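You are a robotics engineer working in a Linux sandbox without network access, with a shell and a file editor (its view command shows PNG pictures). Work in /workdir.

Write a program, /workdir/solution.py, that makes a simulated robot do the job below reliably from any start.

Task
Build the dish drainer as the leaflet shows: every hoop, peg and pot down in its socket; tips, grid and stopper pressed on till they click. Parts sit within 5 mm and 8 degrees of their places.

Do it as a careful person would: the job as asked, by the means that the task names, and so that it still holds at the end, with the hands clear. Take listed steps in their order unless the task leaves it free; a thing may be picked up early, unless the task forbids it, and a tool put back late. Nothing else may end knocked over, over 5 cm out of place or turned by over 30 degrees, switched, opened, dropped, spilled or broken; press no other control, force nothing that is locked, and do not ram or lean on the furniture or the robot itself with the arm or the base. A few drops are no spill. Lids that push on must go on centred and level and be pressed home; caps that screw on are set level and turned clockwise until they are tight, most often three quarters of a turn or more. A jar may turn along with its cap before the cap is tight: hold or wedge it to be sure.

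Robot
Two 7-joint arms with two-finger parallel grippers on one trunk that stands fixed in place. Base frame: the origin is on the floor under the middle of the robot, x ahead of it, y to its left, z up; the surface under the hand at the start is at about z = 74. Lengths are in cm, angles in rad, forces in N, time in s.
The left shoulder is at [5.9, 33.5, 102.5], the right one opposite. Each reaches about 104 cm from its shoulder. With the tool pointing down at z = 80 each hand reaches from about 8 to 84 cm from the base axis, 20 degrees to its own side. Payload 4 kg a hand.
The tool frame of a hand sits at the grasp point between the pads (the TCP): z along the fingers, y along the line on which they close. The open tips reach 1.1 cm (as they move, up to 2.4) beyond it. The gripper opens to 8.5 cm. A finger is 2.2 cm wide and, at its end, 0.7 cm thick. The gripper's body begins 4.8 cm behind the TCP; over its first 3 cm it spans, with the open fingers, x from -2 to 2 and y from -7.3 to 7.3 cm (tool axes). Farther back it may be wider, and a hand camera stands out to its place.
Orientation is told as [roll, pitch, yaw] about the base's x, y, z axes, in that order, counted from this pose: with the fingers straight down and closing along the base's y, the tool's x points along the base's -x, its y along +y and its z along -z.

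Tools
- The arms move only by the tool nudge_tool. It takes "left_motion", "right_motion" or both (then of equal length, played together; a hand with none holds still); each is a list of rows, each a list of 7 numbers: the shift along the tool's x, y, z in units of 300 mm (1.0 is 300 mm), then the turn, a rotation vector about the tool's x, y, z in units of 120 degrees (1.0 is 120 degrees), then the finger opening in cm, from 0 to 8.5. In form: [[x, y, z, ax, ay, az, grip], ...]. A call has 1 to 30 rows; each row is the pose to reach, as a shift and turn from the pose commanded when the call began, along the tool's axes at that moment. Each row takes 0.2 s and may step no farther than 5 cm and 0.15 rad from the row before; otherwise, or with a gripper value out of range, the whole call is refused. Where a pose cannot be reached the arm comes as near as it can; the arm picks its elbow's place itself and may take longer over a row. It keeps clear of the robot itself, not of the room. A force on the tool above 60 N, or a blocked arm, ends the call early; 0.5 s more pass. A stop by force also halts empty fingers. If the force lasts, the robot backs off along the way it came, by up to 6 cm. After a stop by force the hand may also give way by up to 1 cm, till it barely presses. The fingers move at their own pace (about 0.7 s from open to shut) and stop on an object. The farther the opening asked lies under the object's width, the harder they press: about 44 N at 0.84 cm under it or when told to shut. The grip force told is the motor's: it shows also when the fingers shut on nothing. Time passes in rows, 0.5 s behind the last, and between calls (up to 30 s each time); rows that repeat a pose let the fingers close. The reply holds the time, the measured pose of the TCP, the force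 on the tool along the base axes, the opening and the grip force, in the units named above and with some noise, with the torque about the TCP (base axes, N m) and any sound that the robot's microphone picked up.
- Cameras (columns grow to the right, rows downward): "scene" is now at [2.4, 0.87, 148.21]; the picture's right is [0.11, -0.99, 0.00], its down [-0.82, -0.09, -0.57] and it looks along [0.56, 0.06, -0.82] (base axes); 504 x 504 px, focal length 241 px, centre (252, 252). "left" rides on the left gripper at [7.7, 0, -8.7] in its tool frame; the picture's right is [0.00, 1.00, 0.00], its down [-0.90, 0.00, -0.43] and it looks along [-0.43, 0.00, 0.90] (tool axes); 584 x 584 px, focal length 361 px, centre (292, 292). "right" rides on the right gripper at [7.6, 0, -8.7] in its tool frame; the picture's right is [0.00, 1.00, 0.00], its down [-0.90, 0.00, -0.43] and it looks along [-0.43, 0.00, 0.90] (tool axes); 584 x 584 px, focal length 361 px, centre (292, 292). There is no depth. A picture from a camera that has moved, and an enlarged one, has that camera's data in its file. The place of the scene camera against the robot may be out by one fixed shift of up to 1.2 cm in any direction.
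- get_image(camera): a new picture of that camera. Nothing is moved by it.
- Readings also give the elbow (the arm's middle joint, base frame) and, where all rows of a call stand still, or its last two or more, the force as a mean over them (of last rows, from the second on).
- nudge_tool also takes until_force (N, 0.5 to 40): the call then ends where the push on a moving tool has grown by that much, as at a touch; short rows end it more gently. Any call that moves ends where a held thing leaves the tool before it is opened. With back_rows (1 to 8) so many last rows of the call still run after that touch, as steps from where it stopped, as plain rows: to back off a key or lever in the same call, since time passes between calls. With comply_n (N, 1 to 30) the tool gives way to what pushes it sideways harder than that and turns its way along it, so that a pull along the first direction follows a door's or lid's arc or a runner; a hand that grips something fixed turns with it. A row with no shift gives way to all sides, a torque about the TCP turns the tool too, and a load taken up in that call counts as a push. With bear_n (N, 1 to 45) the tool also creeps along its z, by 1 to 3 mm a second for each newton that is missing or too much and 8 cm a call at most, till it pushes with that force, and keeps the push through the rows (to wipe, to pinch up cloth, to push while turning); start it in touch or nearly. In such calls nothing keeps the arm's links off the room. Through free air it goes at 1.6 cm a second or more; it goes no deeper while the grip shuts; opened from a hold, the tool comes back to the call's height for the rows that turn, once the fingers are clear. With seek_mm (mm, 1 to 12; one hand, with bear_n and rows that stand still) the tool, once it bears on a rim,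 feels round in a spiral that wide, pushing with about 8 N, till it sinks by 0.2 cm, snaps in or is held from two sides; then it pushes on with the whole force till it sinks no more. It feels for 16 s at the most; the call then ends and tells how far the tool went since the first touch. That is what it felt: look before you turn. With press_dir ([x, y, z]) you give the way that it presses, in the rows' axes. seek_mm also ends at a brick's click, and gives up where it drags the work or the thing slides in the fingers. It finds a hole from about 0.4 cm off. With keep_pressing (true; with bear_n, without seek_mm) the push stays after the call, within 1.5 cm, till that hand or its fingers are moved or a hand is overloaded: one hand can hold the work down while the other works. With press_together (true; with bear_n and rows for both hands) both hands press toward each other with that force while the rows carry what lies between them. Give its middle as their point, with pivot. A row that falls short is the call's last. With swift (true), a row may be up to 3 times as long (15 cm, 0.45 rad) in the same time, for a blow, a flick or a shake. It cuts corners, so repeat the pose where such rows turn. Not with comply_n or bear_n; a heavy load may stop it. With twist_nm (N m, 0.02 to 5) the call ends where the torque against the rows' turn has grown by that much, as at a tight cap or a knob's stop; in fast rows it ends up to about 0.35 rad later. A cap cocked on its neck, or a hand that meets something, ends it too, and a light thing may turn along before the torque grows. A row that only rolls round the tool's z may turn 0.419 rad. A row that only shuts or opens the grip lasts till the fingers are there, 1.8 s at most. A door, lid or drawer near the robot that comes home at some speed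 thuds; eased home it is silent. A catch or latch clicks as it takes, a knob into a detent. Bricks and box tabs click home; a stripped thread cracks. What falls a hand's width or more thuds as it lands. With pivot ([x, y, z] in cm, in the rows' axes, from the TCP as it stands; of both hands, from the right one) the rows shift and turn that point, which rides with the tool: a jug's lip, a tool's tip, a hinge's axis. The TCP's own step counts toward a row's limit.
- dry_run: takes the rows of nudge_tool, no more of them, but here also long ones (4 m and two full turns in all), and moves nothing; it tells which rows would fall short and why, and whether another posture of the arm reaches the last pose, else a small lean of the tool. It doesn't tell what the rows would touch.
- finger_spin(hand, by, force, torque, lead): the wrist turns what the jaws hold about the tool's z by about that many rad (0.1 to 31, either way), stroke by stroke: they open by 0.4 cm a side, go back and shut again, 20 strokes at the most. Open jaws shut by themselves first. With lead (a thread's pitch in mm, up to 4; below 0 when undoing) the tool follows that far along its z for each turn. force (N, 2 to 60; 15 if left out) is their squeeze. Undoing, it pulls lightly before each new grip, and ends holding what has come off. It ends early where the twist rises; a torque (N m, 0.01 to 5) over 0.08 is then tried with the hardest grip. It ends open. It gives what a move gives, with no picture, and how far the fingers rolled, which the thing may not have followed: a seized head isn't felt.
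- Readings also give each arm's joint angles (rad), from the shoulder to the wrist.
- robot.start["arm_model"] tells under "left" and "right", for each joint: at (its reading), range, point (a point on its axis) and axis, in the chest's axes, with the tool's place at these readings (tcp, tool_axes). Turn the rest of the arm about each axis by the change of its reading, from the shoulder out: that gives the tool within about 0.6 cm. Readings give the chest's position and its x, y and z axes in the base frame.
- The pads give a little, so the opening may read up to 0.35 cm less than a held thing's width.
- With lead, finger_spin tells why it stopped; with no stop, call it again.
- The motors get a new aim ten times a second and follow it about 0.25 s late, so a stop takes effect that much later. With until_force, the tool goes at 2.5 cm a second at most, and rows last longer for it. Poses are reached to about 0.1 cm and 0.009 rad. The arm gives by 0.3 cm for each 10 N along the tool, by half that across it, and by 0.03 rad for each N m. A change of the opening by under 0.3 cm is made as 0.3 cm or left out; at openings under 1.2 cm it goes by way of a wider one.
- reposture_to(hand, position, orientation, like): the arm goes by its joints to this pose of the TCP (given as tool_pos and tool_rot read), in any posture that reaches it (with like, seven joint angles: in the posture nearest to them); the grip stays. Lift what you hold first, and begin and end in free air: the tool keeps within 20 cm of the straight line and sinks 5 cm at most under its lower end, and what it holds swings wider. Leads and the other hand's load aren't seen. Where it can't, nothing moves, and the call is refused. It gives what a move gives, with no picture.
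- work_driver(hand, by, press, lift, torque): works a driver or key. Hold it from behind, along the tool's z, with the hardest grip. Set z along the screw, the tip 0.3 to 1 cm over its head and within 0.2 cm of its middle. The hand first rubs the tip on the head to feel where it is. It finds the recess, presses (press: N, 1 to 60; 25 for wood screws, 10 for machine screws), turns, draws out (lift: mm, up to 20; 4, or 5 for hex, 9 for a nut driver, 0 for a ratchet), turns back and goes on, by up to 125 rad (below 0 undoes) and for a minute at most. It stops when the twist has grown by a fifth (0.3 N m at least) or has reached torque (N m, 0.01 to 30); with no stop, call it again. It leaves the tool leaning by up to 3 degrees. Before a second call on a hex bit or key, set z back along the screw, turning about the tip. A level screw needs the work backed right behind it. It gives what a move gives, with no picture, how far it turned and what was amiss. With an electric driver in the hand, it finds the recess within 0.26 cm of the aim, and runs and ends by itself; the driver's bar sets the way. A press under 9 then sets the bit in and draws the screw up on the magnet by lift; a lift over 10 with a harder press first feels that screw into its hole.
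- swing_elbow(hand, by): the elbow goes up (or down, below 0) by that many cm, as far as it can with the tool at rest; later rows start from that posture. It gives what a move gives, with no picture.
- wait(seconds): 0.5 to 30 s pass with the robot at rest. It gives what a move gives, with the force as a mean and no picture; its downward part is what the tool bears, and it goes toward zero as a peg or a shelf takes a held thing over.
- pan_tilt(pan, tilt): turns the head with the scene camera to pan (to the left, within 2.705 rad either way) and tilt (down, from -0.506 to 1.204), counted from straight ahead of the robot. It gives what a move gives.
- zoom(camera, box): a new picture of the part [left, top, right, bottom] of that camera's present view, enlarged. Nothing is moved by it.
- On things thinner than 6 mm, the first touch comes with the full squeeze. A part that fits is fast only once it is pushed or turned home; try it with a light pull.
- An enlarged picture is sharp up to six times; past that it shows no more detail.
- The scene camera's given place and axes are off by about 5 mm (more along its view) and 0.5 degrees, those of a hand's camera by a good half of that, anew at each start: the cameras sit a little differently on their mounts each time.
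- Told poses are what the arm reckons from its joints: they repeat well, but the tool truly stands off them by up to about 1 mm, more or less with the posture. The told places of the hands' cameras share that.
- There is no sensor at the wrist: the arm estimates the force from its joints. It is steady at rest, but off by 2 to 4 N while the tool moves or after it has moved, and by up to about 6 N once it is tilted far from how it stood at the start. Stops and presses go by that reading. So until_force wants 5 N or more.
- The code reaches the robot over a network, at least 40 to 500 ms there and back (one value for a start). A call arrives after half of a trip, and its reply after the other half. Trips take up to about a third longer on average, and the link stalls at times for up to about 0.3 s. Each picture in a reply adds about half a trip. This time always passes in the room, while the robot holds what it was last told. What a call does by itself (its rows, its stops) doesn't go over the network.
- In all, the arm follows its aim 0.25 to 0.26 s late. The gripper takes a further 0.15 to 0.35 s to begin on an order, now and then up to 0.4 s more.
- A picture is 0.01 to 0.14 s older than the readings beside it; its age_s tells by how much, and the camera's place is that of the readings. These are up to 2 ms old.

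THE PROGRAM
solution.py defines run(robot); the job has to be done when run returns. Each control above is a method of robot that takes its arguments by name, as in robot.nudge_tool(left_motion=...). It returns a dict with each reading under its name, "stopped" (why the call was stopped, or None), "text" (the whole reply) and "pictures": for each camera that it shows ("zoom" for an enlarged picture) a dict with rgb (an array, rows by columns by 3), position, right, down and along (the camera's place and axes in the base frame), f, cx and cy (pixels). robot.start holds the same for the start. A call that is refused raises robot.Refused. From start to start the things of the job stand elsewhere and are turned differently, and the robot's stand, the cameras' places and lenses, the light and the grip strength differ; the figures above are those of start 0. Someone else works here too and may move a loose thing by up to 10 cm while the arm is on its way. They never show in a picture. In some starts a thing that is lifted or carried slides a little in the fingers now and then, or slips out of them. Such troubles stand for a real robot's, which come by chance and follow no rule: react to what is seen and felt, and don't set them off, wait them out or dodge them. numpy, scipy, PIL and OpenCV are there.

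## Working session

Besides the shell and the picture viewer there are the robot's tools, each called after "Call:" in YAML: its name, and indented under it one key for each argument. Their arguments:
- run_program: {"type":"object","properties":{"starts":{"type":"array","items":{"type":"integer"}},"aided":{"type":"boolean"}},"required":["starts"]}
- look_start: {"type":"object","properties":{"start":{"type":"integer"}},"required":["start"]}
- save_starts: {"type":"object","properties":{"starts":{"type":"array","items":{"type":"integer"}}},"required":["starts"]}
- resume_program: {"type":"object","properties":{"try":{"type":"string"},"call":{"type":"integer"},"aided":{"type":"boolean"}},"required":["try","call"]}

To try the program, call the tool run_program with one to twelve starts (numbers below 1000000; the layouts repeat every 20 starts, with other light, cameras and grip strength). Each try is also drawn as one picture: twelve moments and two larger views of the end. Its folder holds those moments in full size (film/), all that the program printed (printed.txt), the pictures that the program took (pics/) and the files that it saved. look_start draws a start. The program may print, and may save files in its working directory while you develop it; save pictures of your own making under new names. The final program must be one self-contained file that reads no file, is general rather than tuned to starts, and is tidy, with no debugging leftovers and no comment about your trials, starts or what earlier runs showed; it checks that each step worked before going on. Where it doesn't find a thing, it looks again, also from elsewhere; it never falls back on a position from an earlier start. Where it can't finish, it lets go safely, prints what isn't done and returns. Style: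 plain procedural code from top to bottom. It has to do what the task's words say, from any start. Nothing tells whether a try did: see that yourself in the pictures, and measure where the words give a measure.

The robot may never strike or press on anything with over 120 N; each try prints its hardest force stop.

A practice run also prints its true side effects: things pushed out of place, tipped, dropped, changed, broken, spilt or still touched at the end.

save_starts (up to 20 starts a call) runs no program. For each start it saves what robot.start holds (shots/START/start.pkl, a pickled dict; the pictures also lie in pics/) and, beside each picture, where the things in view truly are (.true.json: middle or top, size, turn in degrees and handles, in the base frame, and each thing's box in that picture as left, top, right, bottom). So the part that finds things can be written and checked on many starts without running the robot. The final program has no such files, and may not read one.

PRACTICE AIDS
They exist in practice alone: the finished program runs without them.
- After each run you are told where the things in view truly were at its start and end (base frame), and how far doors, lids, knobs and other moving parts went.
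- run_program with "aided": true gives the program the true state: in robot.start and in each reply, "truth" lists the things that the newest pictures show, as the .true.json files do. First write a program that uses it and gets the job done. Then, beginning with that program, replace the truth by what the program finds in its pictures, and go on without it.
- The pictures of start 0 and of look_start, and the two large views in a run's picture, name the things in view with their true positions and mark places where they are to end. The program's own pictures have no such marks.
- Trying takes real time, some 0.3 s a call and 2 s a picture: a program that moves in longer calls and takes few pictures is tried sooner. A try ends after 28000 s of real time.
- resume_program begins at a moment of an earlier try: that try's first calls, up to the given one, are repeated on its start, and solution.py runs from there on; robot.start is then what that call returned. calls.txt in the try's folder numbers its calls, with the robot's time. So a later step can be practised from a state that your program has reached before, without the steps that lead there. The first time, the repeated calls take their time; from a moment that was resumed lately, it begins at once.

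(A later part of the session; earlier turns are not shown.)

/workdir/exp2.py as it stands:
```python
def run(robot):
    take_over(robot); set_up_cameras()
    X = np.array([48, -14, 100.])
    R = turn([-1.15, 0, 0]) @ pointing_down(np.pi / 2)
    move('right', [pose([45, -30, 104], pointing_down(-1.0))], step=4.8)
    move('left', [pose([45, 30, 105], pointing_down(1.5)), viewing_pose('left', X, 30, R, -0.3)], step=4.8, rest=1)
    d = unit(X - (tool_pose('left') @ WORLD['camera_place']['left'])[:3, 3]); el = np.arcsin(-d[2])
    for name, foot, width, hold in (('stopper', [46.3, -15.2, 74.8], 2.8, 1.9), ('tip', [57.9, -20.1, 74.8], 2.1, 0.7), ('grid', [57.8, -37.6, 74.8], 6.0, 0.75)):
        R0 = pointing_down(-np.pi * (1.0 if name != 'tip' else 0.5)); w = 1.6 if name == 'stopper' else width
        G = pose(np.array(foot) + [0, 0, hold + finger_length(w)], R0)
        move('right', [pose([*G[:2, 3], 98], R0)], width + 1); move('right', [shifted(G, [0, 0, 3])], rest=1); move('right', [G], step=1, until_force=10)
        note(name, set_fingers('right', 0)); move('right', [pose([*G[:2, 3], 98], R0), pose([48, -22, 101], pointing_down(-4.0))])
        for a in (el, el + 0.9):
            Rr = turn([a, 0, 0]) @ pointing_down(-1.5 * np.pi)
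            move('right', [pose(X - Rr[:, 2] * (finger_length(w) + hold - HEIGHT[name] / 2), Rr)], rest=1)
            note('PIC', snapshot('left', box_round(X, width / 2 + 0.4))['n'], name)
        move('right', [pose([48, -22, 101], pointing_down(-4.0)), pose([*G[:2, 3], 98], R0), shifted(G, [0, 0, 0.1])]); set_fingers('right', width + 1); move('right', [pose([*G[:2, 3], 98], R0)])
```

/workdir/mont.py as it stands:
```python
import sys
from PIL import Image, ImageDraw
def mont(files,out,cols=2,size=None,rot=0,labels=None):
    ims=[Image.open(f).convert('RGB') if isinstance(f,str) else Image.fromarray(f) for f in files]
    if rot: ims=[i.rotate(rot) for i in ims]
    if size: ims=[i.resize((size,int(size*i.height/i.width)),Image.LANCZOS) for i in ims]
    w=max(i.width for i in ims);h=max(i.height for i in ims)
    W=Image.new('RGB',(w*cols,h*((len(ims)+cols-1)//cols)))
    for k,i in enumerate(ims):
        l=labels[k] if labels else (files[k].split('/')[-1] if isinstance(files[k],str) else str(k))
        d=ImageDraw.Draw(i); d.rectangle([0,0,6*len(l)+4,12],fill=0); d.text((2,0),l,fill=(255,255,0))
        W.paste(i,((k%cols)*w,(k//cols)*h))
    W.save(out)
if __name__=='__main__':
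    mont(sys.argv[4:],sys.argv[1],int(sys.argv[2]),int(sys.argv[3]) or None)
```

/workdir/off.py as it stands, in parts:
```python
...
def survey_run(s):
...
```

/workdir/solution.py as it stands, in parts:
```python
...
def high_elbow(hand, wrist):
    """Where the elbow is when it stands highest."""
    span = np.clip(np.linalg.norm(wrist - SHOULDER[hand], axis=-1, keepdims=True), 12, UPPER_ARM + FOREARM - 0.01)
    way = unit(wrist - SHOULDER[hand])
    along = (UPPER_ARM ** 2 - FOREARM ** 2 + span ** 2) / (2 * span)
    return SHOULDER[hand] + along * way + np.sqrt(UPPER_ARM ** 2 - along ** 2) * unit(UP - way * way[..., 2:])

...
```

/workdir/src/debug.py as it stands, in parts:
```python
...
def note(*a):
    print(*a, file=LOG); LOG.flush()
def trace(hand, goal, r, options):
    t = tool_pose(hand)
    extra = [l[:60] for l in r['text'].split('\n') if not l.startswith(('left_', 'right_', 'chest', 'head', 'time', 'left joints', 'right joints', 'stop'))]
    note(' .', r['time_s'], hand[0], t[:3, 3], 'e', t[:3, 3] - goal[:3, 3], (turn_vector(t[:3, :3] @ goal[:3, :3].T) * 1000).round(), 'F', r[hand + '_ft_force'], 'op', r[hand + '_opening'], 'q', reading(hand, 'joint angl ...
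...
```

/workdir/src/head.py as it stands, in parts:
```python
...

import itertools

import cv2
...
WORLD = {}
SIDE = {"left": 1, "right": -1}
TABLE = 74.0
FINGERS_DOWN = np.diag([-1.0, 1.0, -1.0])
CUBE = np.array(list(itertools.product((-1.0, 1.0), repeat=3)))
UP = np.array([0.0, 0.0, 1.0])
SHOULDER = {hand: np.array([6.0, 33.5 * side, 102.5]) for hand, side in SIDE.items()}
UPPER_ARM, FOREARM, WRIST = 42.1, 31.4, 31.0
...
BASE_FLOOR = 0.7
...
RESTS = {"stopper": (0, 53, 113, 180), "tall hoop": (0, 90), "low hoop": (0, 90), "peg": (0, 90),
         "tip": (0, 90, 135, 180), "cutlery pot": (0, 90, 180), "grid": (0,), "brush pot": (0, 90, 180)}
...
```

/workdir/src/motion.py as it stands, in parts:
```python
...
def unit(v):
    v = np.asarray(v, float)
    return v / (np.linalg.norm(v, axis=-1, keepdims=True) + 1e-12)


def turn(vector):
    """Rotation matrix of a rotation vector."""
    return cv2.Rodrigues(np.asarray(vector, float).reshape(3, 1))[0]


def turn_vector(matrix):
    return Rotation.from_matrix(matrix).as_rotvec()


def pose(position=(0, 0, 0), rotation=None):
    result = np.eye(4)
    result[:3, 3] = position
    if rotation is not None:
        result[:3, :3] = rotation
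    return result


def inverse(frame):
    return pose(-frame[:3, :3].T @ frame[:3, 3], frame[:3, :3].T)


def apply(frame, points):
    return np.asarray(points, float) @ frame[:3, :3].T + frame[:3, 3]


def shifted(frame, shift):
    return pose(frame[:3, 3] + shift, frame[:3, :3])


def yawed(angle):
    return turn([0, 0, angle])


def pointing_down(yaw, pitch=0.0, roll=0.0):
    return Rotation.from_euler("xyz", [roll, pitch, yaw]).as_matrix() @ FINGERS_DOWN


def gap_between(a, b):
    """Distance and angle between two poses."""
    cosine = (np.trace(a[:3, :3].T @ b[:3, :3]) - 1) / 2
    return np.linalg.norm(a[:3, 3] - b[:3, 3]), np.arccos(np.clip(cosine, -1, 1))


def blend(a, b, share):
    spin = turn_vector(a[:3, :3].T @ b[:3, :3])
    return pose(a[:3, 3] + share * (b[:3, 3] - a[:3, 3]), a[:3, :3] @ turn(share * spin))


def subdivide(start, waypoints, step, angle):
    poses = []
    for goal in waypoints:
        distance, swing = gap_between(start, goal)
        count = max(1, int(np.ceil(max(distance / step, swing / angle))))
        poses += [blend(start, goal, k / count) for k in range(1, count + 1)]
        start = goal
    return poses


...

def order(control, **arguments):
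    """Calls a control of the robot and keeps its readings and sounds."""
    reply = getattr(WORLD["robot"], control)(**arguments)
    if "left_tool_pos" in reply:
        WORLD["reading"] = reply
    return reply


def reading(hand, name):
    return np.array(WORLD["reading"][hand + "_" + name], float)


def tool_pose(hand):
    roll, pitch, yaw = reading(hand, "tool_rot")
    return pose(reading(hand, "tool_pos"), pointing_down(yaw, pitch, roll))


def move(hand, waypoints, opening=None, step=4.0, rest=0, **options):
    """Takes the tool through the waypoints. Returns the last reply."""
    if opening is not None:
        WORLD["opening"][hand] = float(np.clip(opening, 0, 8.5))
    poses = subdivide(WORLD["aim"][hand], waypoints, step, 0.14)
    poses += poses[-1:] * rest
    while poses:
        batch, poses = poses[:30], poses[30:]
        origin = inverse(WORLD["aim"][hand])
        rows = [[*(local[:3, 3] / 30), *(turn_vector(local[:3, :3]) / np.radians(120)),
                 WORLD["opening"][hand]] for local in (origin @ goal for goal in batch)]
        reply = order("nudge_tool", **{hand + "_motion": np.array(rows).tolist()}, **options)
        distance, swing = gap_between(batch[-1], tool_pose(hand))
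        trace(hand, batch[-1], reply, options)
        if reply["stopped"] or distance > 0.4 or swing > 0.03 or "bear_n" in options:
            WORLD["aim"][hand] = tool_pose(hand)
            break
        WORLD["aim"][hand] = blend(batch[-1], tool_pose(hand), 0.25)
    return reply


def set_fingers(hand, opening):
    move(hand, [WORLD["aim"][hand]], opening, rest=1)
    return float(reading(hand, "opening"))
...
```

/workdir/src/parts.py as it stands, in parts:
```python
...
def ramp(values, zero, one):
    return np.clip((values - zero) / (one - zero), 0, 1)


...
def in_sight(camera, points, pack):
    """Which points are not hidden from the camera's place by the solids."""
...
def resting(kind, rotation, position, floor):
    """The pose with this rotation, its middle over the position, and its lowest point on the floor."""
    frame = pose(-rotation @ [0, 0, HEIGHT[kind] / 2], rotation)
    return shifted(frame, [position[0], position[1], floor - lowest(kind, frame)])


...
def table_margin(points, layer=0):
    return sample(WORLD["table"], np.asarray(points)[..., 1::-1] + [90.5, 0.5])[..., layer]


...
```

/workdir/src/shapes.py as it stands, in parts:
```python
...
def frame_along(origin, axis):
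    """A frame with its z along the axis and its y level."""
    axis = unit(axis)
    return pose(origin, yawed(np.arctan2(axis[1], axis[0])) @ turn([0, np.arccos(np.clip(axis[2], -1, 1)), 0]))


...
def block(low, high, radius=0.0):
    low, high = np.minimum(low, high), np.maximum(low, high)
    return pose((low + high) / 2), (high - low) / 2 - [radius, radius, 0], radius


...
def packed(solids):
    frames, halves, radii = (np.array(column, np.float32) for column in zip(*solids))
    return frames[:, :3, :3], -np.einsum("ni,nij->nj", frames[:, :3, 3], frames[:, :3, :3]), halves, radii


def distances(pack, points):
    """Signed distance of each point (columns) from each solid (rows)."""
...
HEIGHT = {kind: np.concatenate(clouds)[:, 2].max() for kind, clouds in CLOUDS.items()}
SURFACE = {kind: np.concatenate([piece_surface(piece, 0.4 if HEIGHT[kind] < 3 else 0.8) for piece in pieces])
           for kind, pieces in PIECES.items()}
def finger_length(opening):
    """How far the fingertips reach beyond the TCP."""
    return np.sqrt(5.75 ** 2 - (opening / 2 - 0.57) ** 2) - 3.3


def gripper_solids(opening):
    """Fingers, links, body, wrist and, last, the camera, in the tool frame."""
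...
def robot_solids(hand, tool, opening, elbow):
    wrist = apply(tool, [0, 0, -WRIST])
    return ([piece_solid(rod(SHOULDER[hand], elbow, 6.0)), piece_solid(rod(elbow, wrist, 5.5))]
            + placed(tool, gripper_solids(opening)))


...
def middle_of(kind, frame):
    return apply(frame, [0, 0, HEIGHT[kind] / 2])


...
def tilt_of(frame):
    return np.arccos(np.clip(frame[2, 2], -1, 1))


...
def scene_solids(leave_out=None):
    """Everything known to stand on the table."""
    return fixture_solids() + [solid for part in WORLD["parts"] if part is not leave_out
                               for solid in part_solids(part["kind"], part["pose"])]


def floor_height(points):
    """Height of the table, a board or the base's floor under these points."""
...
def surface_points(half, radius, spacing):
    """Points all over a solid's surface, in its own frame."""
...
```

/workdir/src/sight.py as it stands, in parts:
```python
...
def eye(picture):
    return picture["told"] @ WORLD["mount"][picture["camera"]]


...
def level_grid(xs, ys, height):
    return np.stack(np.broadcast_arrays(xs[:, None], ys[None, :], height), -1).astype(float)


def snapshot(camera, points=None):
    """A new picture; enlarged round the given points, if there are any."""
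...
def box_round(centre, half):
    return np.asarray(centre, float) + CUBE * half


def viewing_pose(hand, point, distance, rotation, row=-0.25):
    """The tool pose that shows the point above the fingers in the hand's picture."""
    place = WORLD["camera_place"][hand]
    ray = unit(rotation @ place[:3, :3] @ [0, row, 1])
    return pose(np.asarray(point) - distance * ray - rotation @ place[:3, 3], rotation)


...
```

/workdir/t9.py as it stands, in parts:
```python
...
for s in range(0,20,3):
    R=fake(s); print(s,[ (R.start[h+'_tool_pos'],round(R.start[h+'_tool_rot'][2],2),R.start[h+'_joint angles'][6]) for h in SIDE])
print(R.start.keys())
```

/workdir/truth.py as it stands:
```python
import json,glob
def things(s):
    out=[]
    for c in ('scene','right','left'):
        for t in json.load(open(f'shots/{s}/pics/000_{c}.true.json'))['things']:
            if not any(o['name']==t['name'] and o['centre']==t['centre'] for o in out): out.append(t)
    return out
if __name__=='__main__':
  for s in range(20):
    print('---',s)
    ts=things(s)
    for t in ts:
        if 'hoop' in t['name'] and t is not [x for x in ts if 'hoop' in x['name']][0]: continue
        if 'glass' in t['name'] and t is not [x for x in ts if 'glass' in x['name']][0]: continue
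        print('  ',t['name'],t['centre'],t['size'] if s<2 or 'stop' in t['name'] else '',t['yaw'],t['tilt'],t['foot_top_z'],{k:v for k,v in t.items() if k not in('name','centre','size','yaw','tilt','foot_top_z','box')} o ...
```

```bash
cd /workdir
python3 - <<'EOF'
import re
h=open('src/head.py').read()
h+='''
# The leaflet's steps, in order: where each part's foot ends on the base, and how deep each kind goes in.
SEATS = {("stopper", 0): (11.7, -8.5, 0.78)}
SEATS.update({("tall hoop", k): (-13.8 + 3.5 * k, 4.0, 0.7) for k in range(3)})
SEATS.update({("low hoop", k): (-3.3 + 3.5 * k, 4.0, 0.7) for k in range(3)})
SEATS.update({("peg", k): (-12.5 + 7.5 * k, -7.8, 0.7) for k in range(3)})
SEATS.update({("tip", k): (-12.5 + 7.5 * k, -7.8, 10.7) for k in range(3)})
SEATS.update({("cutlery pot", 0): (11.7, 6.8, 0.7), ("grid", 0): (11.7, 6.8, 9.65), ("brush pot", 0): (11.7, -1.2, 0.7)})
DEPTH = {"stopper": 0.85, "tall hoop": 1.9, "low hoop": 1.9, "peg": 1.9, "tip": 0.8,
         "cutlery pot": 1.67, "grid": 0.85, "brush pot": 1.67}
CARRIER = {"tip": "peg", "grid": "cutlery pot"}
CLICKS = ("stopper", "tip", "grid")
# Where the pads take a part: (its width, the stretch of its height that has this width, the heights to aim at).
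GRIPS = {"stopper": (1.56, (1.6, 2.55), (2.0,)), "tall hoop": (1.2, (2.0, 9.0), (7.0,)),
         "low hoop": (1.2, (2.0, 5.7), (4.4,)), "peg": (1.44, (2.0, 10.0), (8.8, 7.3)),
         "tip": (2.1, (0.0, 1.35), (0.7,)), "cutlery pot": (5.3, (0.2, 9.8), (8.6, 7.2)),
         "grid": (6.0, (0.0, 1.25), (0.65,)), "brush pot": (5.3, (0.2, 6.6), (5.4, 4.2))}
# The most that a part may lean when it is let go and still fall upright.
RIGHTS_ITSELF = {"stopper": 10, "tip": 30, "cutlery pot": 0, "grid": 55, "brush pot": 0}
'''
open('src/head.py','w').write(h)
EOF
cat > src/plan.py <<'EOF'


# ---------------------------------------------------------------- reach and room

def high_elbow(hand, wrist):
    """Where the elbow is when it stands highest."""
    span = np.clip(np.linalg.norm(wrist - SHOULDER[hand], axis=-1, keepdims=True), 12, UPPER_ARM + FOREARM - 0.01)
    way = unit(wrist - SHOULDER[hand])
    along = (UPPER_ARM ** 2 - FOREARM ** 2 + span ** 2) / (2 * span)
    return SHOULDER[hand] + along * way + np.sqrt(UPPER_ARM ** 2 - along ** 2) * unit(UP - way * way[..., 2:])


def wrapped(angle):
    return (angle + np.pi) % (2 * np.pi) - np.pi


def swing_and_twist(hand, tools):
    """The tool's lean as a rotation vector, the wrist's bearing from the shoulder, and the twist counted from it."""
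    axis = tools[..., :3, 2]
    out = tools[..., :3, 3] - WRIST * axis - SHOULDER[hand]
    bearing = np.arctan2(out[..., 1], out[..., 0])
    swing = unit(np.cross(axis, UP)) * np.arccos(np.clip(-axis[..., 2:], -1, 1))
    across = tools[..., :3, 0] + (axis - UP) * tools[..., 2:3, 0] / (1.001 - axis[..., 2:])
    return swing, bearing, wrapped(np.arctan2(across[..., 1], across[..., 0]) - bearing + 0.3 * SIDE[hand])


def strain(hand, tools, lift=0.0):
    """How awkward each tool pose is for the arm, also when raised by the lift; infinite if it is out of reach."""
    axis = tools[..., :3, 2]
    wrist = tools[..., :3, 3] - WRIST * axis
    out = wrist - SHOULDER[hand]
    span = np.linalg.norm(out, axis=-1)
    longest = np.maximum(span, np.linalg.norm(out + lift * UP, axis=-1))
    overhead = np.linalg.norm(out + (lift - UPPER_ARM) * UP, axis=-1)
    forearm = unit(wrist - high_elbow(hand, wrist))
    bend = np.arccos(np.clip((forearm * axis).sum(-1), -1, 1))
    roll = np.arccos(np.clip((unit(np.cross(forearm, axis)) * unit(np.cross(UP, out))).sum(-1), -1, 1))
    _, bearing, twist = swing_and_twist(hand, tools)
    ramps = [(longest, 66, 71.5), (span, 37, 29), (bend, 1.7, 2.0), (bend, 0.45, 0.0), (roll, 1.5, 2.8),
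             (np.abs(twist), 1.7, 2.6), (overhead, 38, 28), (-SIDE[hand] * bearing, 0.8, 1.3), (out[..., 0], 22, 12)]
    beyond = (longest > 71.5) | (span < 29) | (bend > 2.0) | (np.abs(twist) > 2.6) | (out[..., 0] < 12)
    return np.where(beyond, np.inf, 2 * sum(ramp(*limits) ** 2 for limits in ramps))


@functools.lru_cache(None)
def hand_points(opening, coarse=False):
    """Points on the gripper, and the room that each of them needs."""
    clouds = []
    for frame, half, radius in gripper_solids(opening):
        spacing = max(radius, 0.5) * 0.7 if coarse and radius else 30 if coarse else 0.6 - 0.08 * min(frame[2, 3], 0)
        clouds.append(apply(frame, surface_points(half, radius, spacing)))
    points = np.concatenate(clouds)
    return points, np.interp(-points[:, 2], [2, 8, 25], [0.1, 0.5, 1.2])


def obstacles(hand, leave_out=None):
    """All that the hand has to keep off."""
    other = next(name for name in SIDE if name != hand)
    idle = parking(other)
    solids = scene_solids(leave_out) + robot_solids(other, idle, 8.5, high_elbow(other, apply(idle, [0, 0, -WRIST])))
    solids.append(block([-10, -40, TABLE], [13, 40, 110]))
    if WORLD["unexplored"]:
        solids.append(block([-50, -150, TABLE], [200, 150, TABLE + 15]))
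    return packed(solids)


def room(pack, tool, points, needs):
    """The least room to spare between points that ride with the tool and the obstacles."""
    near = distances(pack, apply(tool, [[0, 0, z] for z in (8, 0, -8, -16, -24, -32)])).min(1) < 15
    if not near.any():
        return 3.0
    return (distances([column[near] for column in pack], apply(tool, points)) - needs).min()


def moving_points(hand, opening):
    """The gripper's points together with those of what it holds."""
    points, needs = hand_points(round(opening, 1))
    if WORLD["held"] is None or WORLD["held"]["hand"] != hand:
        return points, needs
    load = apply(WORLD["held"]["in_hand"], SURFACE[WORLD["held"]["part"]["kind"]])
    return np.r_[points, load], np.r_[needs, np.full(len(load), 0.3)]


# ---------------------------------------------------------------- travelling

def parking(hand):
    return pose([35, 63 * SIDE[hand], 103], pointing_down(np.pi + 0.3 * SIDE[hand]))


def within_reach(hand, tool):
    """The pose, moved level towards or away from the shoulder as far as the arm needs."""
    out = apply(tool, [0, 0, -WRIST]) - SHOULDER[hand]
    radius = np.hypot(out[0], out[1])
    least = np.sqrt(max(29 ** 2 - out[2] ** 2, 30 ** 2 - (out[2] - UPPER_ARM) ** 2, 1))
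    most = np.sqrt(max(71.5 ** 2 - out[2] ** 2, 1))
    return shifted(tool, np.r_[out[:2] * (np.clip(radius, least, most) / radius - 1), 0])


def crossing(hand, start, goal):
    """Poses from start to goal that twist the wrist the way round that its joint allows."""
    ends = []
    for tool in (start, goal):
        swing, bearing, twist = swing_and_twist(hand, tool)
        ends.append(np.r_[tool[:3, 3], swing, bearing + twist - 0.3 * SIDE[hand] + np.pi])
    change = ends[1] - ends[0]
    count = int(max(np.linalg.norm(change[:3]) / 4.6, (np.linalg.norm(change[3:6]) + abs(change[6])) / 0.135)) + 1
    between = [pose(v[:3], turn(v[3:6]) @ pointing_down(v[6])) for v in np.linspace(*ends, count + 1)[1:-1]]
    return [within_reach(hand, tool) for tool in between] + [goal]


def route(hand, start, goal, opening):
    """Waypoints to the goal: straight if there is room, or else over the top at the lowest level that has room."""
    held = WORLD["held"]
    pack = obstacles(hand, held and held["part"])
    body = moving_points(hand, opening)
    wanted = min(1.5, room(pack, start, *body) - 0.1, room(pack, goal, *body) - 0.1)
    best = (-np.inf, None)
    for level in [0, *np.arange(min(start[2, 3], goal[2, 3]) + 2.5, 116, 2.5)]:
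        first, last = (within_reach(hand, shifted(tool, (level - tool[2, 3]) * UP)) if level > tool[2, 3] else tool
                       for tool in (start, goal))
        middle = [first] + crossing(hand, first, last)
        spare = min(room(pack, tool, *body) for tool in subdivide(first, middle, 2.4, 0.14))
        if spare > best[0] + 0.1:
            best = (spare, middle + [goal])
        if spare > (1.5 if level else max(wanted, 0.0)):
            return middle + [goal]
    return best[1]


def reachable(hand, waypoints):
    """Asks the arm whether it can follow these waypoints from where it is."""
    keys = [WORLD["aim"][hand]]
    for here, after in zip(waypoints, waypoints[1:]):
        distance, swing = gap_between(keys[-1], after)
        straight = np.linalg.norm(np.cross(unit(here[:3, 3] - keys[-1][:3, 3]), after[:3, 3] - keys[-1][:3, 3])) < 2
        if swing > 0.9 or not straight or distance < gap_between(keys[-1], here)[0]:
            keys.append(here)
    reply = order("dry_run", **{hand + "_motion": rows_to(hand, (keys[1:] + waypoints[-1:])[-30:])})
    if "fall short" in reply["text"]:
        note("  dry run:", reply["text"][:200], keys[-1][:3, 3])
    return "fall short" not in reply["text"]


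def travel(hand, goal, opening=None):
    """Takes the hand to the goal, round all that is known. Returns whether it got there."""
    for other in SIDE:
        if other != hand and WORLD["busy"] == other:
            park(other)
    WORLD["busy"] = hand
    opening = WORLD["opening"][hand] if opening is None else opening
    waypoints = route(hand, WORLD["aim"][hand], goal, max(opening, reading(hand, "opening")))
    if opening > WORLD["opening"][hand] + 0.3 and gap_between(WORLD["aim"][hand], waypoints[0])[0] > 1:
        move(hand, waypoints[:1], step=4.8)
    move(hand, waypoints, opening, step=4.8, rest=1)
    distance, swing = gap_between(goal, tool_pose(hand))
    return distance < 0.5 and swing < 0.04


def park(hand):
    """Takes the hand out of the way, and puts its arm back into its usual posture if it has lost that."""
    WORLD["busy"] = hand
    if not travel(hand, parking(hand)) or reading(hand, "elbow")[2] < 122 or reading(hand, "joint angles")[5] < 0:
        straighten(hand)
    WORLD["busy"] = None


def straighten(hand):
    here = WORLD["aim"][hand]
    move(hand, [within_reach(hand, shifted(here, max(108 - here[2, 3], 0) * UP))])
    goal = parking(hand)
    note("  straighten", hand, reading(hand, "joint angles"))
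    with contextlib.suppress(WORLD["robot"].Refused):
        order("reposture_to", hand=hand, position=goal[:3, 3].tolist(), like=WORLD["posture"][hand],
              orientation=Rotation.from_matrix(goal[:3, :3] @ FINGERS_DOWN).as_euler("xyz").tolist())
    WORLD["aim"][hand] = tool_pose(hand)


def shunned(hand, tools):
    """An extra cost for poses like those that did not work before."""
    cost = np.zeros(tools.shape[:-2])
    for failed_hand, failed in WORLD["shunned"]:
        alike = (tools[..., :3, :3] * failed[:3, :3]).sum((-1, -2)) > 1 + 2 * np.cos(0.4)
        cost += 3.0 * (failed_hand == hand) * alike * (np.linalg.norm(tools[..., :3, 3] - failed[:3, 3], axis=-1) < 4)
    return cost


def effort(hand, tools):
    """A small cost for going to each pose from where the arm is."""
    twists = [swing_and_twist(hand, frames)[2] for frames in (tools, WORLD["aim"][hand])]
    return 0.12 * np.abs(twists[0] - twists[1]) + 0.5 * (WORLD["busy"] not in (None, hand))


# ---------------------------------------------------------------- looking

def look_at(point, half, distance, earlier=(), hands=tuple(SIDE), slant=0.55):
    """Takes a hand camera to where it sees the point anew, and returns its picture of the box round it."""
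    leans = [np.zeros(3)] + [yawed(k * np.pi / 4) @ [lean, 0, 0] for k in range(8) for lean in (0.3, 0.6)]
    rotations = [turn(lean) @ pointing_down(k * np.pi / 8) for lean in leans for k in range(16)]
    choices = []
    for hand in hands:
        tools = np.array([viewing_pose(hand, point, distance, rotation, -0.12) for rotation in rotations])
        rays = unit((tools @ WORLD["camera_place"][hand])[:, :3, 3] - point)
        costs = strain(hand, tools) + effort(hand, tools) + shunned(hand, tools) + 0.8 * (1 + tools[:, 2, 2])
        costs += 6 * (np.arccos(rays[:, 2]) - slant) ** 2
        for picture in earlier:
            costs += 3 * ramp(np.arccos(np.clip(rays @ unit(eye(picture)[:3, 3] - point), -1, 1)), 1.4 * slant, 0) ** 2
        pack = obstacles(hand)
        near = np.asarray(point) + 0.3 * CUBE * np.minimum(half, 4)
        sights = packed([solid for solid in scene_solids() if distances(packed([solid]), [point]).min() > 1.5])
        for n in np.argsort(costs)[:40]:
            if costs[n] < min([cost for cost, _, _ in choices], default=50):
                camera = (tools[n] @ WORLD["camera_place"][hand])[:3, 3]
                hidden = 1 - in_sight(camera, near, sights).mean()
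                tight = room(pack, tools[n], *moving_points(hand, 8.5)) < 1.5
                choices.append((costs[n] + 3 * hidden + 100 * tight, hand, tools[n]))
    cost, hand, tool = min(choices, key=lambda choice: choice[0], default=(np.inf, None, None))
    if cost > 50:
        return look_at(point, half, distance + 8, earlier, hands, slant) if distance < 50 else None
    if not travel(hand, tool):
        WORLD["shunned"].append((hand, tool))
    return snapshot(hand, box_round(point, half))


# ---------------------------------------------------------------- choosing grasps

@functools.lru_cache(None)
def holds(kind):
    """The ways to hold a part: the tool's pose in the part's frame, its angle to the part's axis, and a cost."""
    width, (low, high), heights = GRIPS[kind]
    reach = finger_length(width)
    gripper = packed(gripper_solids(width + 0.3))
    found = []
    if "hoop" in kind:
        for angle, depth in itertools.product(np.radians(range(-40, 41, 10)), (0.25, 0.45, 0.9)):
            rotation = yawed(np.pi / 2) @ pointing_down(0, angle)
            tool = pose([0, 0, HEIGHT[kind] - 0.6] - rotation[:, 2] * (reach - depth), rotation)
            found.append((tool, angle, 0.9 - depth))
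    pads = itertools.product((0, -0.35, 0.35, -0.7, 0.7), (0.0, 0.15, 0.3, 0.6, 1.0))
    for (across, depth), angle, height in itertools.product(pads, np.radians(range(-170, 181, 10)), heights):
        rotation = pointing_down(0, angle)
        tool = pose([0, 4.5 * ("hoop" in kind), height] - rotation @ [across, 0, reach - depth], rotation)
        line = apply(inverse(tool), np.linspace([0, 0, low], [0, 0, high], 80))
        on_pad = (np.abs(line[:, 0]) < 1.0) & (line[:, 2] < reach) & (line[:, 2] > reach - 3.6)
        contact = on_pad.mean() * (high - low)
        if contact > 0.45 and distances(gripper, apply(inverse(tool), SURFACE[kind])).min() > 0.1:
            cost = 2 * ramp(contact, min(0.65 * (high - low), 2.1), 0.4) + 0.6 * abs(across) + 0.2 * (height < heights[0])
            found.append((tool, angle, cost + 3 * ("hoop" in kind)))
    return [np.array(column) for column in zip(*found)]


def spins(kind, frame):
    """The frames that describe the same placing of the part."""
    if "hoop" in kind:
        return np.array([frame, frame @ pose(rotation=yawed(np.pi))])
    level = frame_along(frame[:3, 3], frame[:3, 2])
    return np.array([level @ pose(rotation=yawed(k * np.pi / 12)) for k in range(24)])


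def floor_room(tools, opening):
    points, needs = hand_points(round(opening, 1), True)
    heights = tools[..., 2, :3] @ points.T + tools[..., 2, 3:] - needs
    return heights.min(-1) - floor_height(tools[..., :3, 3] + 1.5 * tools[..., :3, 2])


def crowding(spare):
    return np.where(spare < 0, np.inf, 2 * ramp(spare, 0.45, 0) ** 2)


def roomiest(pack, tools, costs, opening, limit):
    """The cheapest of these poses, counting how tight it is to come down to each. Returns (cost, index)."""
    body = hand_points(round(opening, 1))
    floor = crowding(floor_room(tools, opening))
    best = (limit, None)
    for n in np.argsort(costs + floor):
        if costs[n] + floor[n] >= best[0] - 0.05 or WORLD["patience"] <= 0:
            break
        tight = floor[n]
        for rise in (0, 1.5, 3.5, 6, 9):
            WORLD["patience"] -= 1
            tight = max(tight, crowding(room(pack, shifted(tools[n], rise * UP), *body) - 0.03 * rise))
            if costs[n] + tight >= best[0]:
                break
        best = min(best, (costs[n] + tight, n), key=lambda choice: choice[0])
    return best


def lookout(grasp):
    """Where the hand waits before a grasp, with the part in its camera's view."""
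    return shifted(grasp, 2 * UP - 8 * grasp[:3, 2])


def plan_transfer(part, goals, goal_costs, angle_costs, limit):
    """The easiest way to take the part and bring it to one of the goals, or None if none costs less than the limit."""
    kind = part["kind"]
    grips, _, hold_costs = holds(kind)
    wide, release = GRIPS[kind][0] + 1.0, GRIPS[kind][0] + 0.5
    grasps = spins(kind, part["pose"])[None] @ grips[:, None]
    floor = crowding(floor_room(grasps, wide))
    best = None
    WORLD["patience"] = 6000
    options = []
    for hand in SIDE:
        costs = strain(hand, grasps, 11) + effort(hand, grasps) + shunned(hand, grasps) + (hold_costs + angle_costs)[:, None]
        pack = obstacles(hand, part)
        options += [(bound, hand, n, costs[n], pack) for n, bound in enumerate((costs + floor).min(1)) if bound < limit]
    for bound, hand, n, costs, pack in sorted(options, key=lambda option: option[0]):
        if bound + goal_costs.min() >= limit - 0.05:
            break
        ends = goals @ grips[n]
        end_costs = strain(hand, ends, 11) + shunned(hand, ends) + goal_costs
        least = (end_costs + crowding(floor_room(ends, release))).min()
        taking, i = roomiest(pack, grasps[n], costs, wide, limit - least) if bound + least < limit else (0, None)
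        if i is not None:
            end_costs += 0.1 * np.abs(swing_and_twist(hand, ends)[2] - swing_and_twist(hand, grasps[n, i])[2])
            giving, j = roomiest(pack, ends, end_costs, release, limit - taking)
            if j is not None:
                limit = taking + giving
                best = dict(hand=hand, hold=grips[n], grasp=grasps[n, i], goal=goals[j], end=ends[j], cost=limit)
    return best


def seat_pose(step):
    """Where the part of this step has to end: on the base, or on the part that carries it."""
    kind, k = step
    carrier = part_at((CARRIER.get(kind), k))
    if carrier is None:
        return WORLD["base"] @ pose(SEATS[step])
    return carrier["pose"] @ pose([0, 0, SEATS[step][2] - BASE_FLOOR])


def part_at(step):
    return next((part for part in WORLD["parts"] if part["place"] == step), None)


def plan_seating(part, step, limit):
    """A way to bring the part straight to its seat; one that drops in may be let go a little early."""
    kind = part["kind"]
    seats = spins(kind, seat_pose(step))
    early = (0.0,) if kind in CLICKS else (0.0, 0.4, 0.8, 1.1)
    goals = np.array([shifted(seat, rise * UP) for rise in early for seat in seats])
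    angles = np.abs(holds(kind)[1])
    steepest, weight = (0.9, 5.0) if kind in CLICKS else (1.6, 1.3)
    return plan_transfer(part, goals, np.repeat(early, len(seats)) * 1.2,
                         np.where(angles > steepest, np.inf, weight * angles ** 2), limit)


def free_spots(part):
    """A few clear places on the table, easy to reach and not far from the part."""
    grid = level_grid(np.arange(24.0, 75, 2), np.arange(-70.0, 70, 2), TABLE).reshape(-1, 3)
    solids = [solid for solid in scene_solids(part) if solid[1][0] < 100]
    space = np.minimum.reduce([distances(packed(solids), grid + 0.5 * UP).min(0),
                               table_margin(grid, 1) + 2, table_margin(grid) - 1])
    radius = np.min([np.linalg.norm((grid - shoulder)[:, :2], axis=1) for shoulder in SHOULDER.values()], 0)
    costs = 4 * ramp(space, 12, 4) ** 2 + np.abs(radius - 48) / 10 + np.linalg.norm(grid - part["pose"][:3, 3], axis=1) / 30
    costs[space < 4] = np.inf
    spots = []
    while len(spots) < 2 and costs.min() < np.inf:
        spots.append(grid[costs.argmin()])
        costs[np.linalg.norm(grid - spots[-1], axis=1) < 10] = np.inf
    return spots


def plan_turning(part):
    """A way to set the part down on clear table, more upright than it is, or at least easier to get at."""
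    kind, tilt = part["kind"], np.degrees(tilt_of(part["pose"]))
    leans = [(lean, lean / 20) for lean in range(0, RIGHTS_ITSELF.get(kind, -1) + 1, 5 if kind == "grid" else 10)]
    leans += [(rest + off, 3 + rest / 45 + abs(off) / 20 + 3 * (rest > tilt - 20))
              for rest in RESTS[kind] if rest > 0 for off in (0, -15, 15) if rest + off <= 180]
    goals, costs = [], []
    for spot, (lean, cost), heading in itertools.product(free_spots(part), leans, np.arange(12) * np.pi / 6):
        frame = resting(kind, yawed(heading) @ turn([0, np.radians(lean), 0]), spot, TABLE + 0.15)
        outwards = unit((spot - SHOULDER["left" if spot[1] > 0 else "right"]) * [1, 1, 0])
        for spin in (0, np.pi):
            goals.append(frame @ pose(rotation=yawed(spin)))
            costs.append(cost + 2 * abs(frame[:3, 2] @ outwards) * (lean > 60))
    if not goals:
        return None
    return plan_transfer(part, np.array(goals), np.array(costs), np.zeros(len(holds(kind)[0])), 25)
EOF
python3 - <<'EOF'
h=open('/workdir/src/head.py').read()
h=h.replace("import itertools\n","import contextlib\nimport functools\nimport itertools\n")
open('/workdir/src/head.py','w').write(h)
m=open('/workdir/src/motion.py').read()
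a=m.index("def order("); 
m=m[:a]+'''def order(control, **arguments):
    """Calls a control of the robot, keeps its readings and counts the clicks that it heard."""
    reply = getattr(WORLD["robot"], control)(**arguments)
    if "left_tool_pos" in reply:
        WORLD["reading"] = reply
    WORLD["clicks"] += sum(line.startswith("heard") and ("snap" in line or "click" in line)
                           for line in reply["text"].splitlines())
    return reply


def reading(hand, name):
    return np.array(WORLD["reading"][hand + "_" + name], float)


def tool_pose(hand):
    roll, pitch, yaw = reading(hand, "tool_rot")
    return pose(reading(hand, "tool_pos"), pointing_down(yaw, pitch, roll))


def rows_to(hand, poses):
    origin = inverse(WORLD["aim"][hand])
    return [[*map(float, local[:3, 3] / 30), *map(float, turn_vector(local[:3, :3]) / np.radians(120)),
             WORLD["opening"][hand]] for local in (origin @ goal for goal in poses)]


def move(hand, waypoints, opening=None, step=4.0, rest=0, **options):
    """Takes the tool through the waypoints. Returns why it stopped early, if it did."""
    if opening is not None:
        WORLD["opening"][hand] = float(np.clip(opening, 0, 8.5))
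    poses = subdivide(WORLD["aim"][hand], waypoints, step, 0.14) or waypoints[-1:]
    poses += poses[-1:] * rest
    while poses:
        count = next((n for n, goal in enumerate(poses[:30]) if gap_between(WORLD["aim"][hand], goal)[1] > 2.9), 30)
        batch, poses = poses[:count], poses[count:]
        reply = order("nudge_tool", **{hand + "_motion": rows_to(hand, batch)}, **options)
        distance, swing = gap_between(batch[-1], tool_pose(hand))
        trace(hand, batch[-1], reply, options)
        if reply["stopped"] or distance > 1.0 or swing > 0.06:
            WORLD["aim"][hand] = tool_pose(hand)
            return reply["stopped"] or "fell short"
        WORLD["aim"][hand] = blend(batch[-1], tool_pose(hand), 0.25)
    return None


def set_fingers(hand, opening):
    move(hand, [WORLD["aim"][hand]], opening, rest=1)
    return float(reading(hand, "opening"))


def take_over(robot):
    WORLD.clear()
    WORLD.update(robot=robot, reading=robot.start, parts=[], boards={}, leaflet=None, grey={}, clicks=0,
                 held=None, busy=None, shunned=[], unexplored=True)
    WORLD["aim"] = {hand: tool_pose(hand) for hand in SIDE}
    WORLD["opening"] = {hand: 8.5 for hand in SIDE}
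'''
m=m.replace('''        count = max(1, int(np.ceil(max(distance / step, swing / angle))))
''','''        count = int(np.ceil(max(distance / step, swing / angle) - 0.001))
''')
open('/workdir/src/motion.py','w').write(m)
EOF
cat > t10.py <<'EOF'
exec(open('off.py').read())
import io
LOG=io.StringIO()
def world(s):
    P,T=survey_run(s); WORLD.update(pickle.load(open(f'v/world{s}.pkl','rb'))); WORLD['unexplored']=False
    for h in SIDE: WORLD['aim'][h]=parking(h)
    for p in WORLD['parts']:
        tl=np.degrees(tilt_of(p['pose']))
        if ('pot' in p['kind'] or p['kind']=='tip' and s==13) and tl>150: p['pose']=resting(p['kind'],np.eye(3),middle_of(p['kind'],p['pose']),74.8)
def lean(t): return np.degrees(np.arccos(-t[2,2]))
def show(w,p): 
    return f"{w['hand'][0]} c{w['cost']:.1f} a{np.degrees(np.arccos(-w['hold'][2,2])):.0f} l{lean(w['grasp']):.0f}/{lean(w['end']):.0f}"
if __name__=='__main__':
  for s in eval(sys.argv[1]):
    world(s); out=[]; tm=0
    for step in SEATS:
        kind=step[0]; part=next(p for p in WORLD['parts'] if p['kind']==kind and p['place'] is None)
        o=''
        for k in range(4):
            t0=time.time()
            w=plan_seating(part,step,4.5 if kind in CLICKS else 12)
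            if not w:
                w=plan_turning(part); tm=max(tm,time.time()-t0)
                if not w: o+=' NONE'; break
                o+=f" [{np.degrees(tilt_of(part['pose'])):.0f}->{np.degrees(tilt_of(w['goal'])):.0f} {show(w,part)} @{w['goal'][0,3]:.0f},{w['goal'][1,3]:.0f}]"
                g=w['goal']; tl=np.degrees(tilt_of(g)); rest=0 if tl<=RIGHTS_ITSELF.get(kind,0)+1 else min(RESTS[kind],key=lambda r:abs(r-tl))
                part['pose']=resting(kind,frame_along([0,0,0],g[:3,2])[:3,:3]@turn([0,np.radians(rest-tl),0]),middle_of(kind,g),74)
                continue
            tm=max(tm,time.time()-t0)
            if w['cost']>1.6 or o or lean(w['end'])>5 or w['hand']!=('left' if 'hoop' in kind else 'right'): o+=' '+show(w,part)+(f" early{w['goal'][2,3]-seat_pose(step)[2,3]:.1f}" if w['goal'][2,3]-seat_pose(step)[2,3]>.1 else '')
            break
        if o: out.append(f"{kind[:3]}{step[1]}:{o}")
        part['pose']=seat_pose(step); part['place']=step
    print(s,f'{tm:.1f}s',' | '.join(out),flush=True)
EOF
export OMP_NUM_THREADS=1; time python3 t10.py '[0,1,2,3]'
```

```text
0 1.2s sto0: r c0.5 a10 l10/10 | low0: l c1.8 a0 l0/0 early0.8 | peg0: r c0.3 a20 l20/20 | tip0: l c0.4 a0 l0/0 | tip1: r c1.4 a10 l10/10 | cut0: r c5.4 a90 l30/90 early1.1 | gri0: r c1.3 a20 l14/20
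1 0.3s tal0: l c0.3 a20 l20/20 | tal2: l c0.3 a10 l10/10 | low0: l c1.8 a0 l0/0 early0.8 | low1: l c0.3 a20 l20/20 | peg0: r c0.5 a20 l20/20 | peg1: r c0.3 a20 l20/20 | peg2: r c0.5 a30 l30/30 | tip0: [180->90 r c6.2 a140 l40/50 @48,-57] r c3.5 a30 l60/30 | tip2: l c2.4 a20 l20/20 | cut0: r c2.8 a80 l18/80 | gri0: r c1.2 a10 l10/10
2 0.2s sto0: [113->10 r c3.2 a80 l33/70 @48,-56] r c0.7 a10 l10/10 | tal0: l c0.6 a10 l10/10 | tal2: l c0.1 a10 l10/10 | low0: l c1.8 a0 l0/0 early0.8 | low1: l c0.6 a20 l20/20 | peg0: r c0.3 a10 l10/10 | peg2: r c0.4 a20 l20/20 | tip1: r c0.9 a10 l10/10 | tip2: r c1.4 a20 l36/20 | cut0: r c0.2 a10 l21/10 | gri0: r c3.3 a0 l0/0 | bru0: l c0.3 a20 l20/20
3 0.3s tal0: l c1.0 a30 l30/30 | low0: l c1.9 a0 l0/0 early0.8 | peg0: r c0.4 a20 l20/20 | peg1: r c0.1 a10 l10/10 | tip0: l c0.8 a10 l10/10 | tip1: l c0.2 a0 l0/0 | tip2: [135->90 r c5.4 a120 l15/30 @50,-55] r c4.1 a50 l40/50
real	0m8.269s
user	0m7.520s
sys	0m0.701s
```

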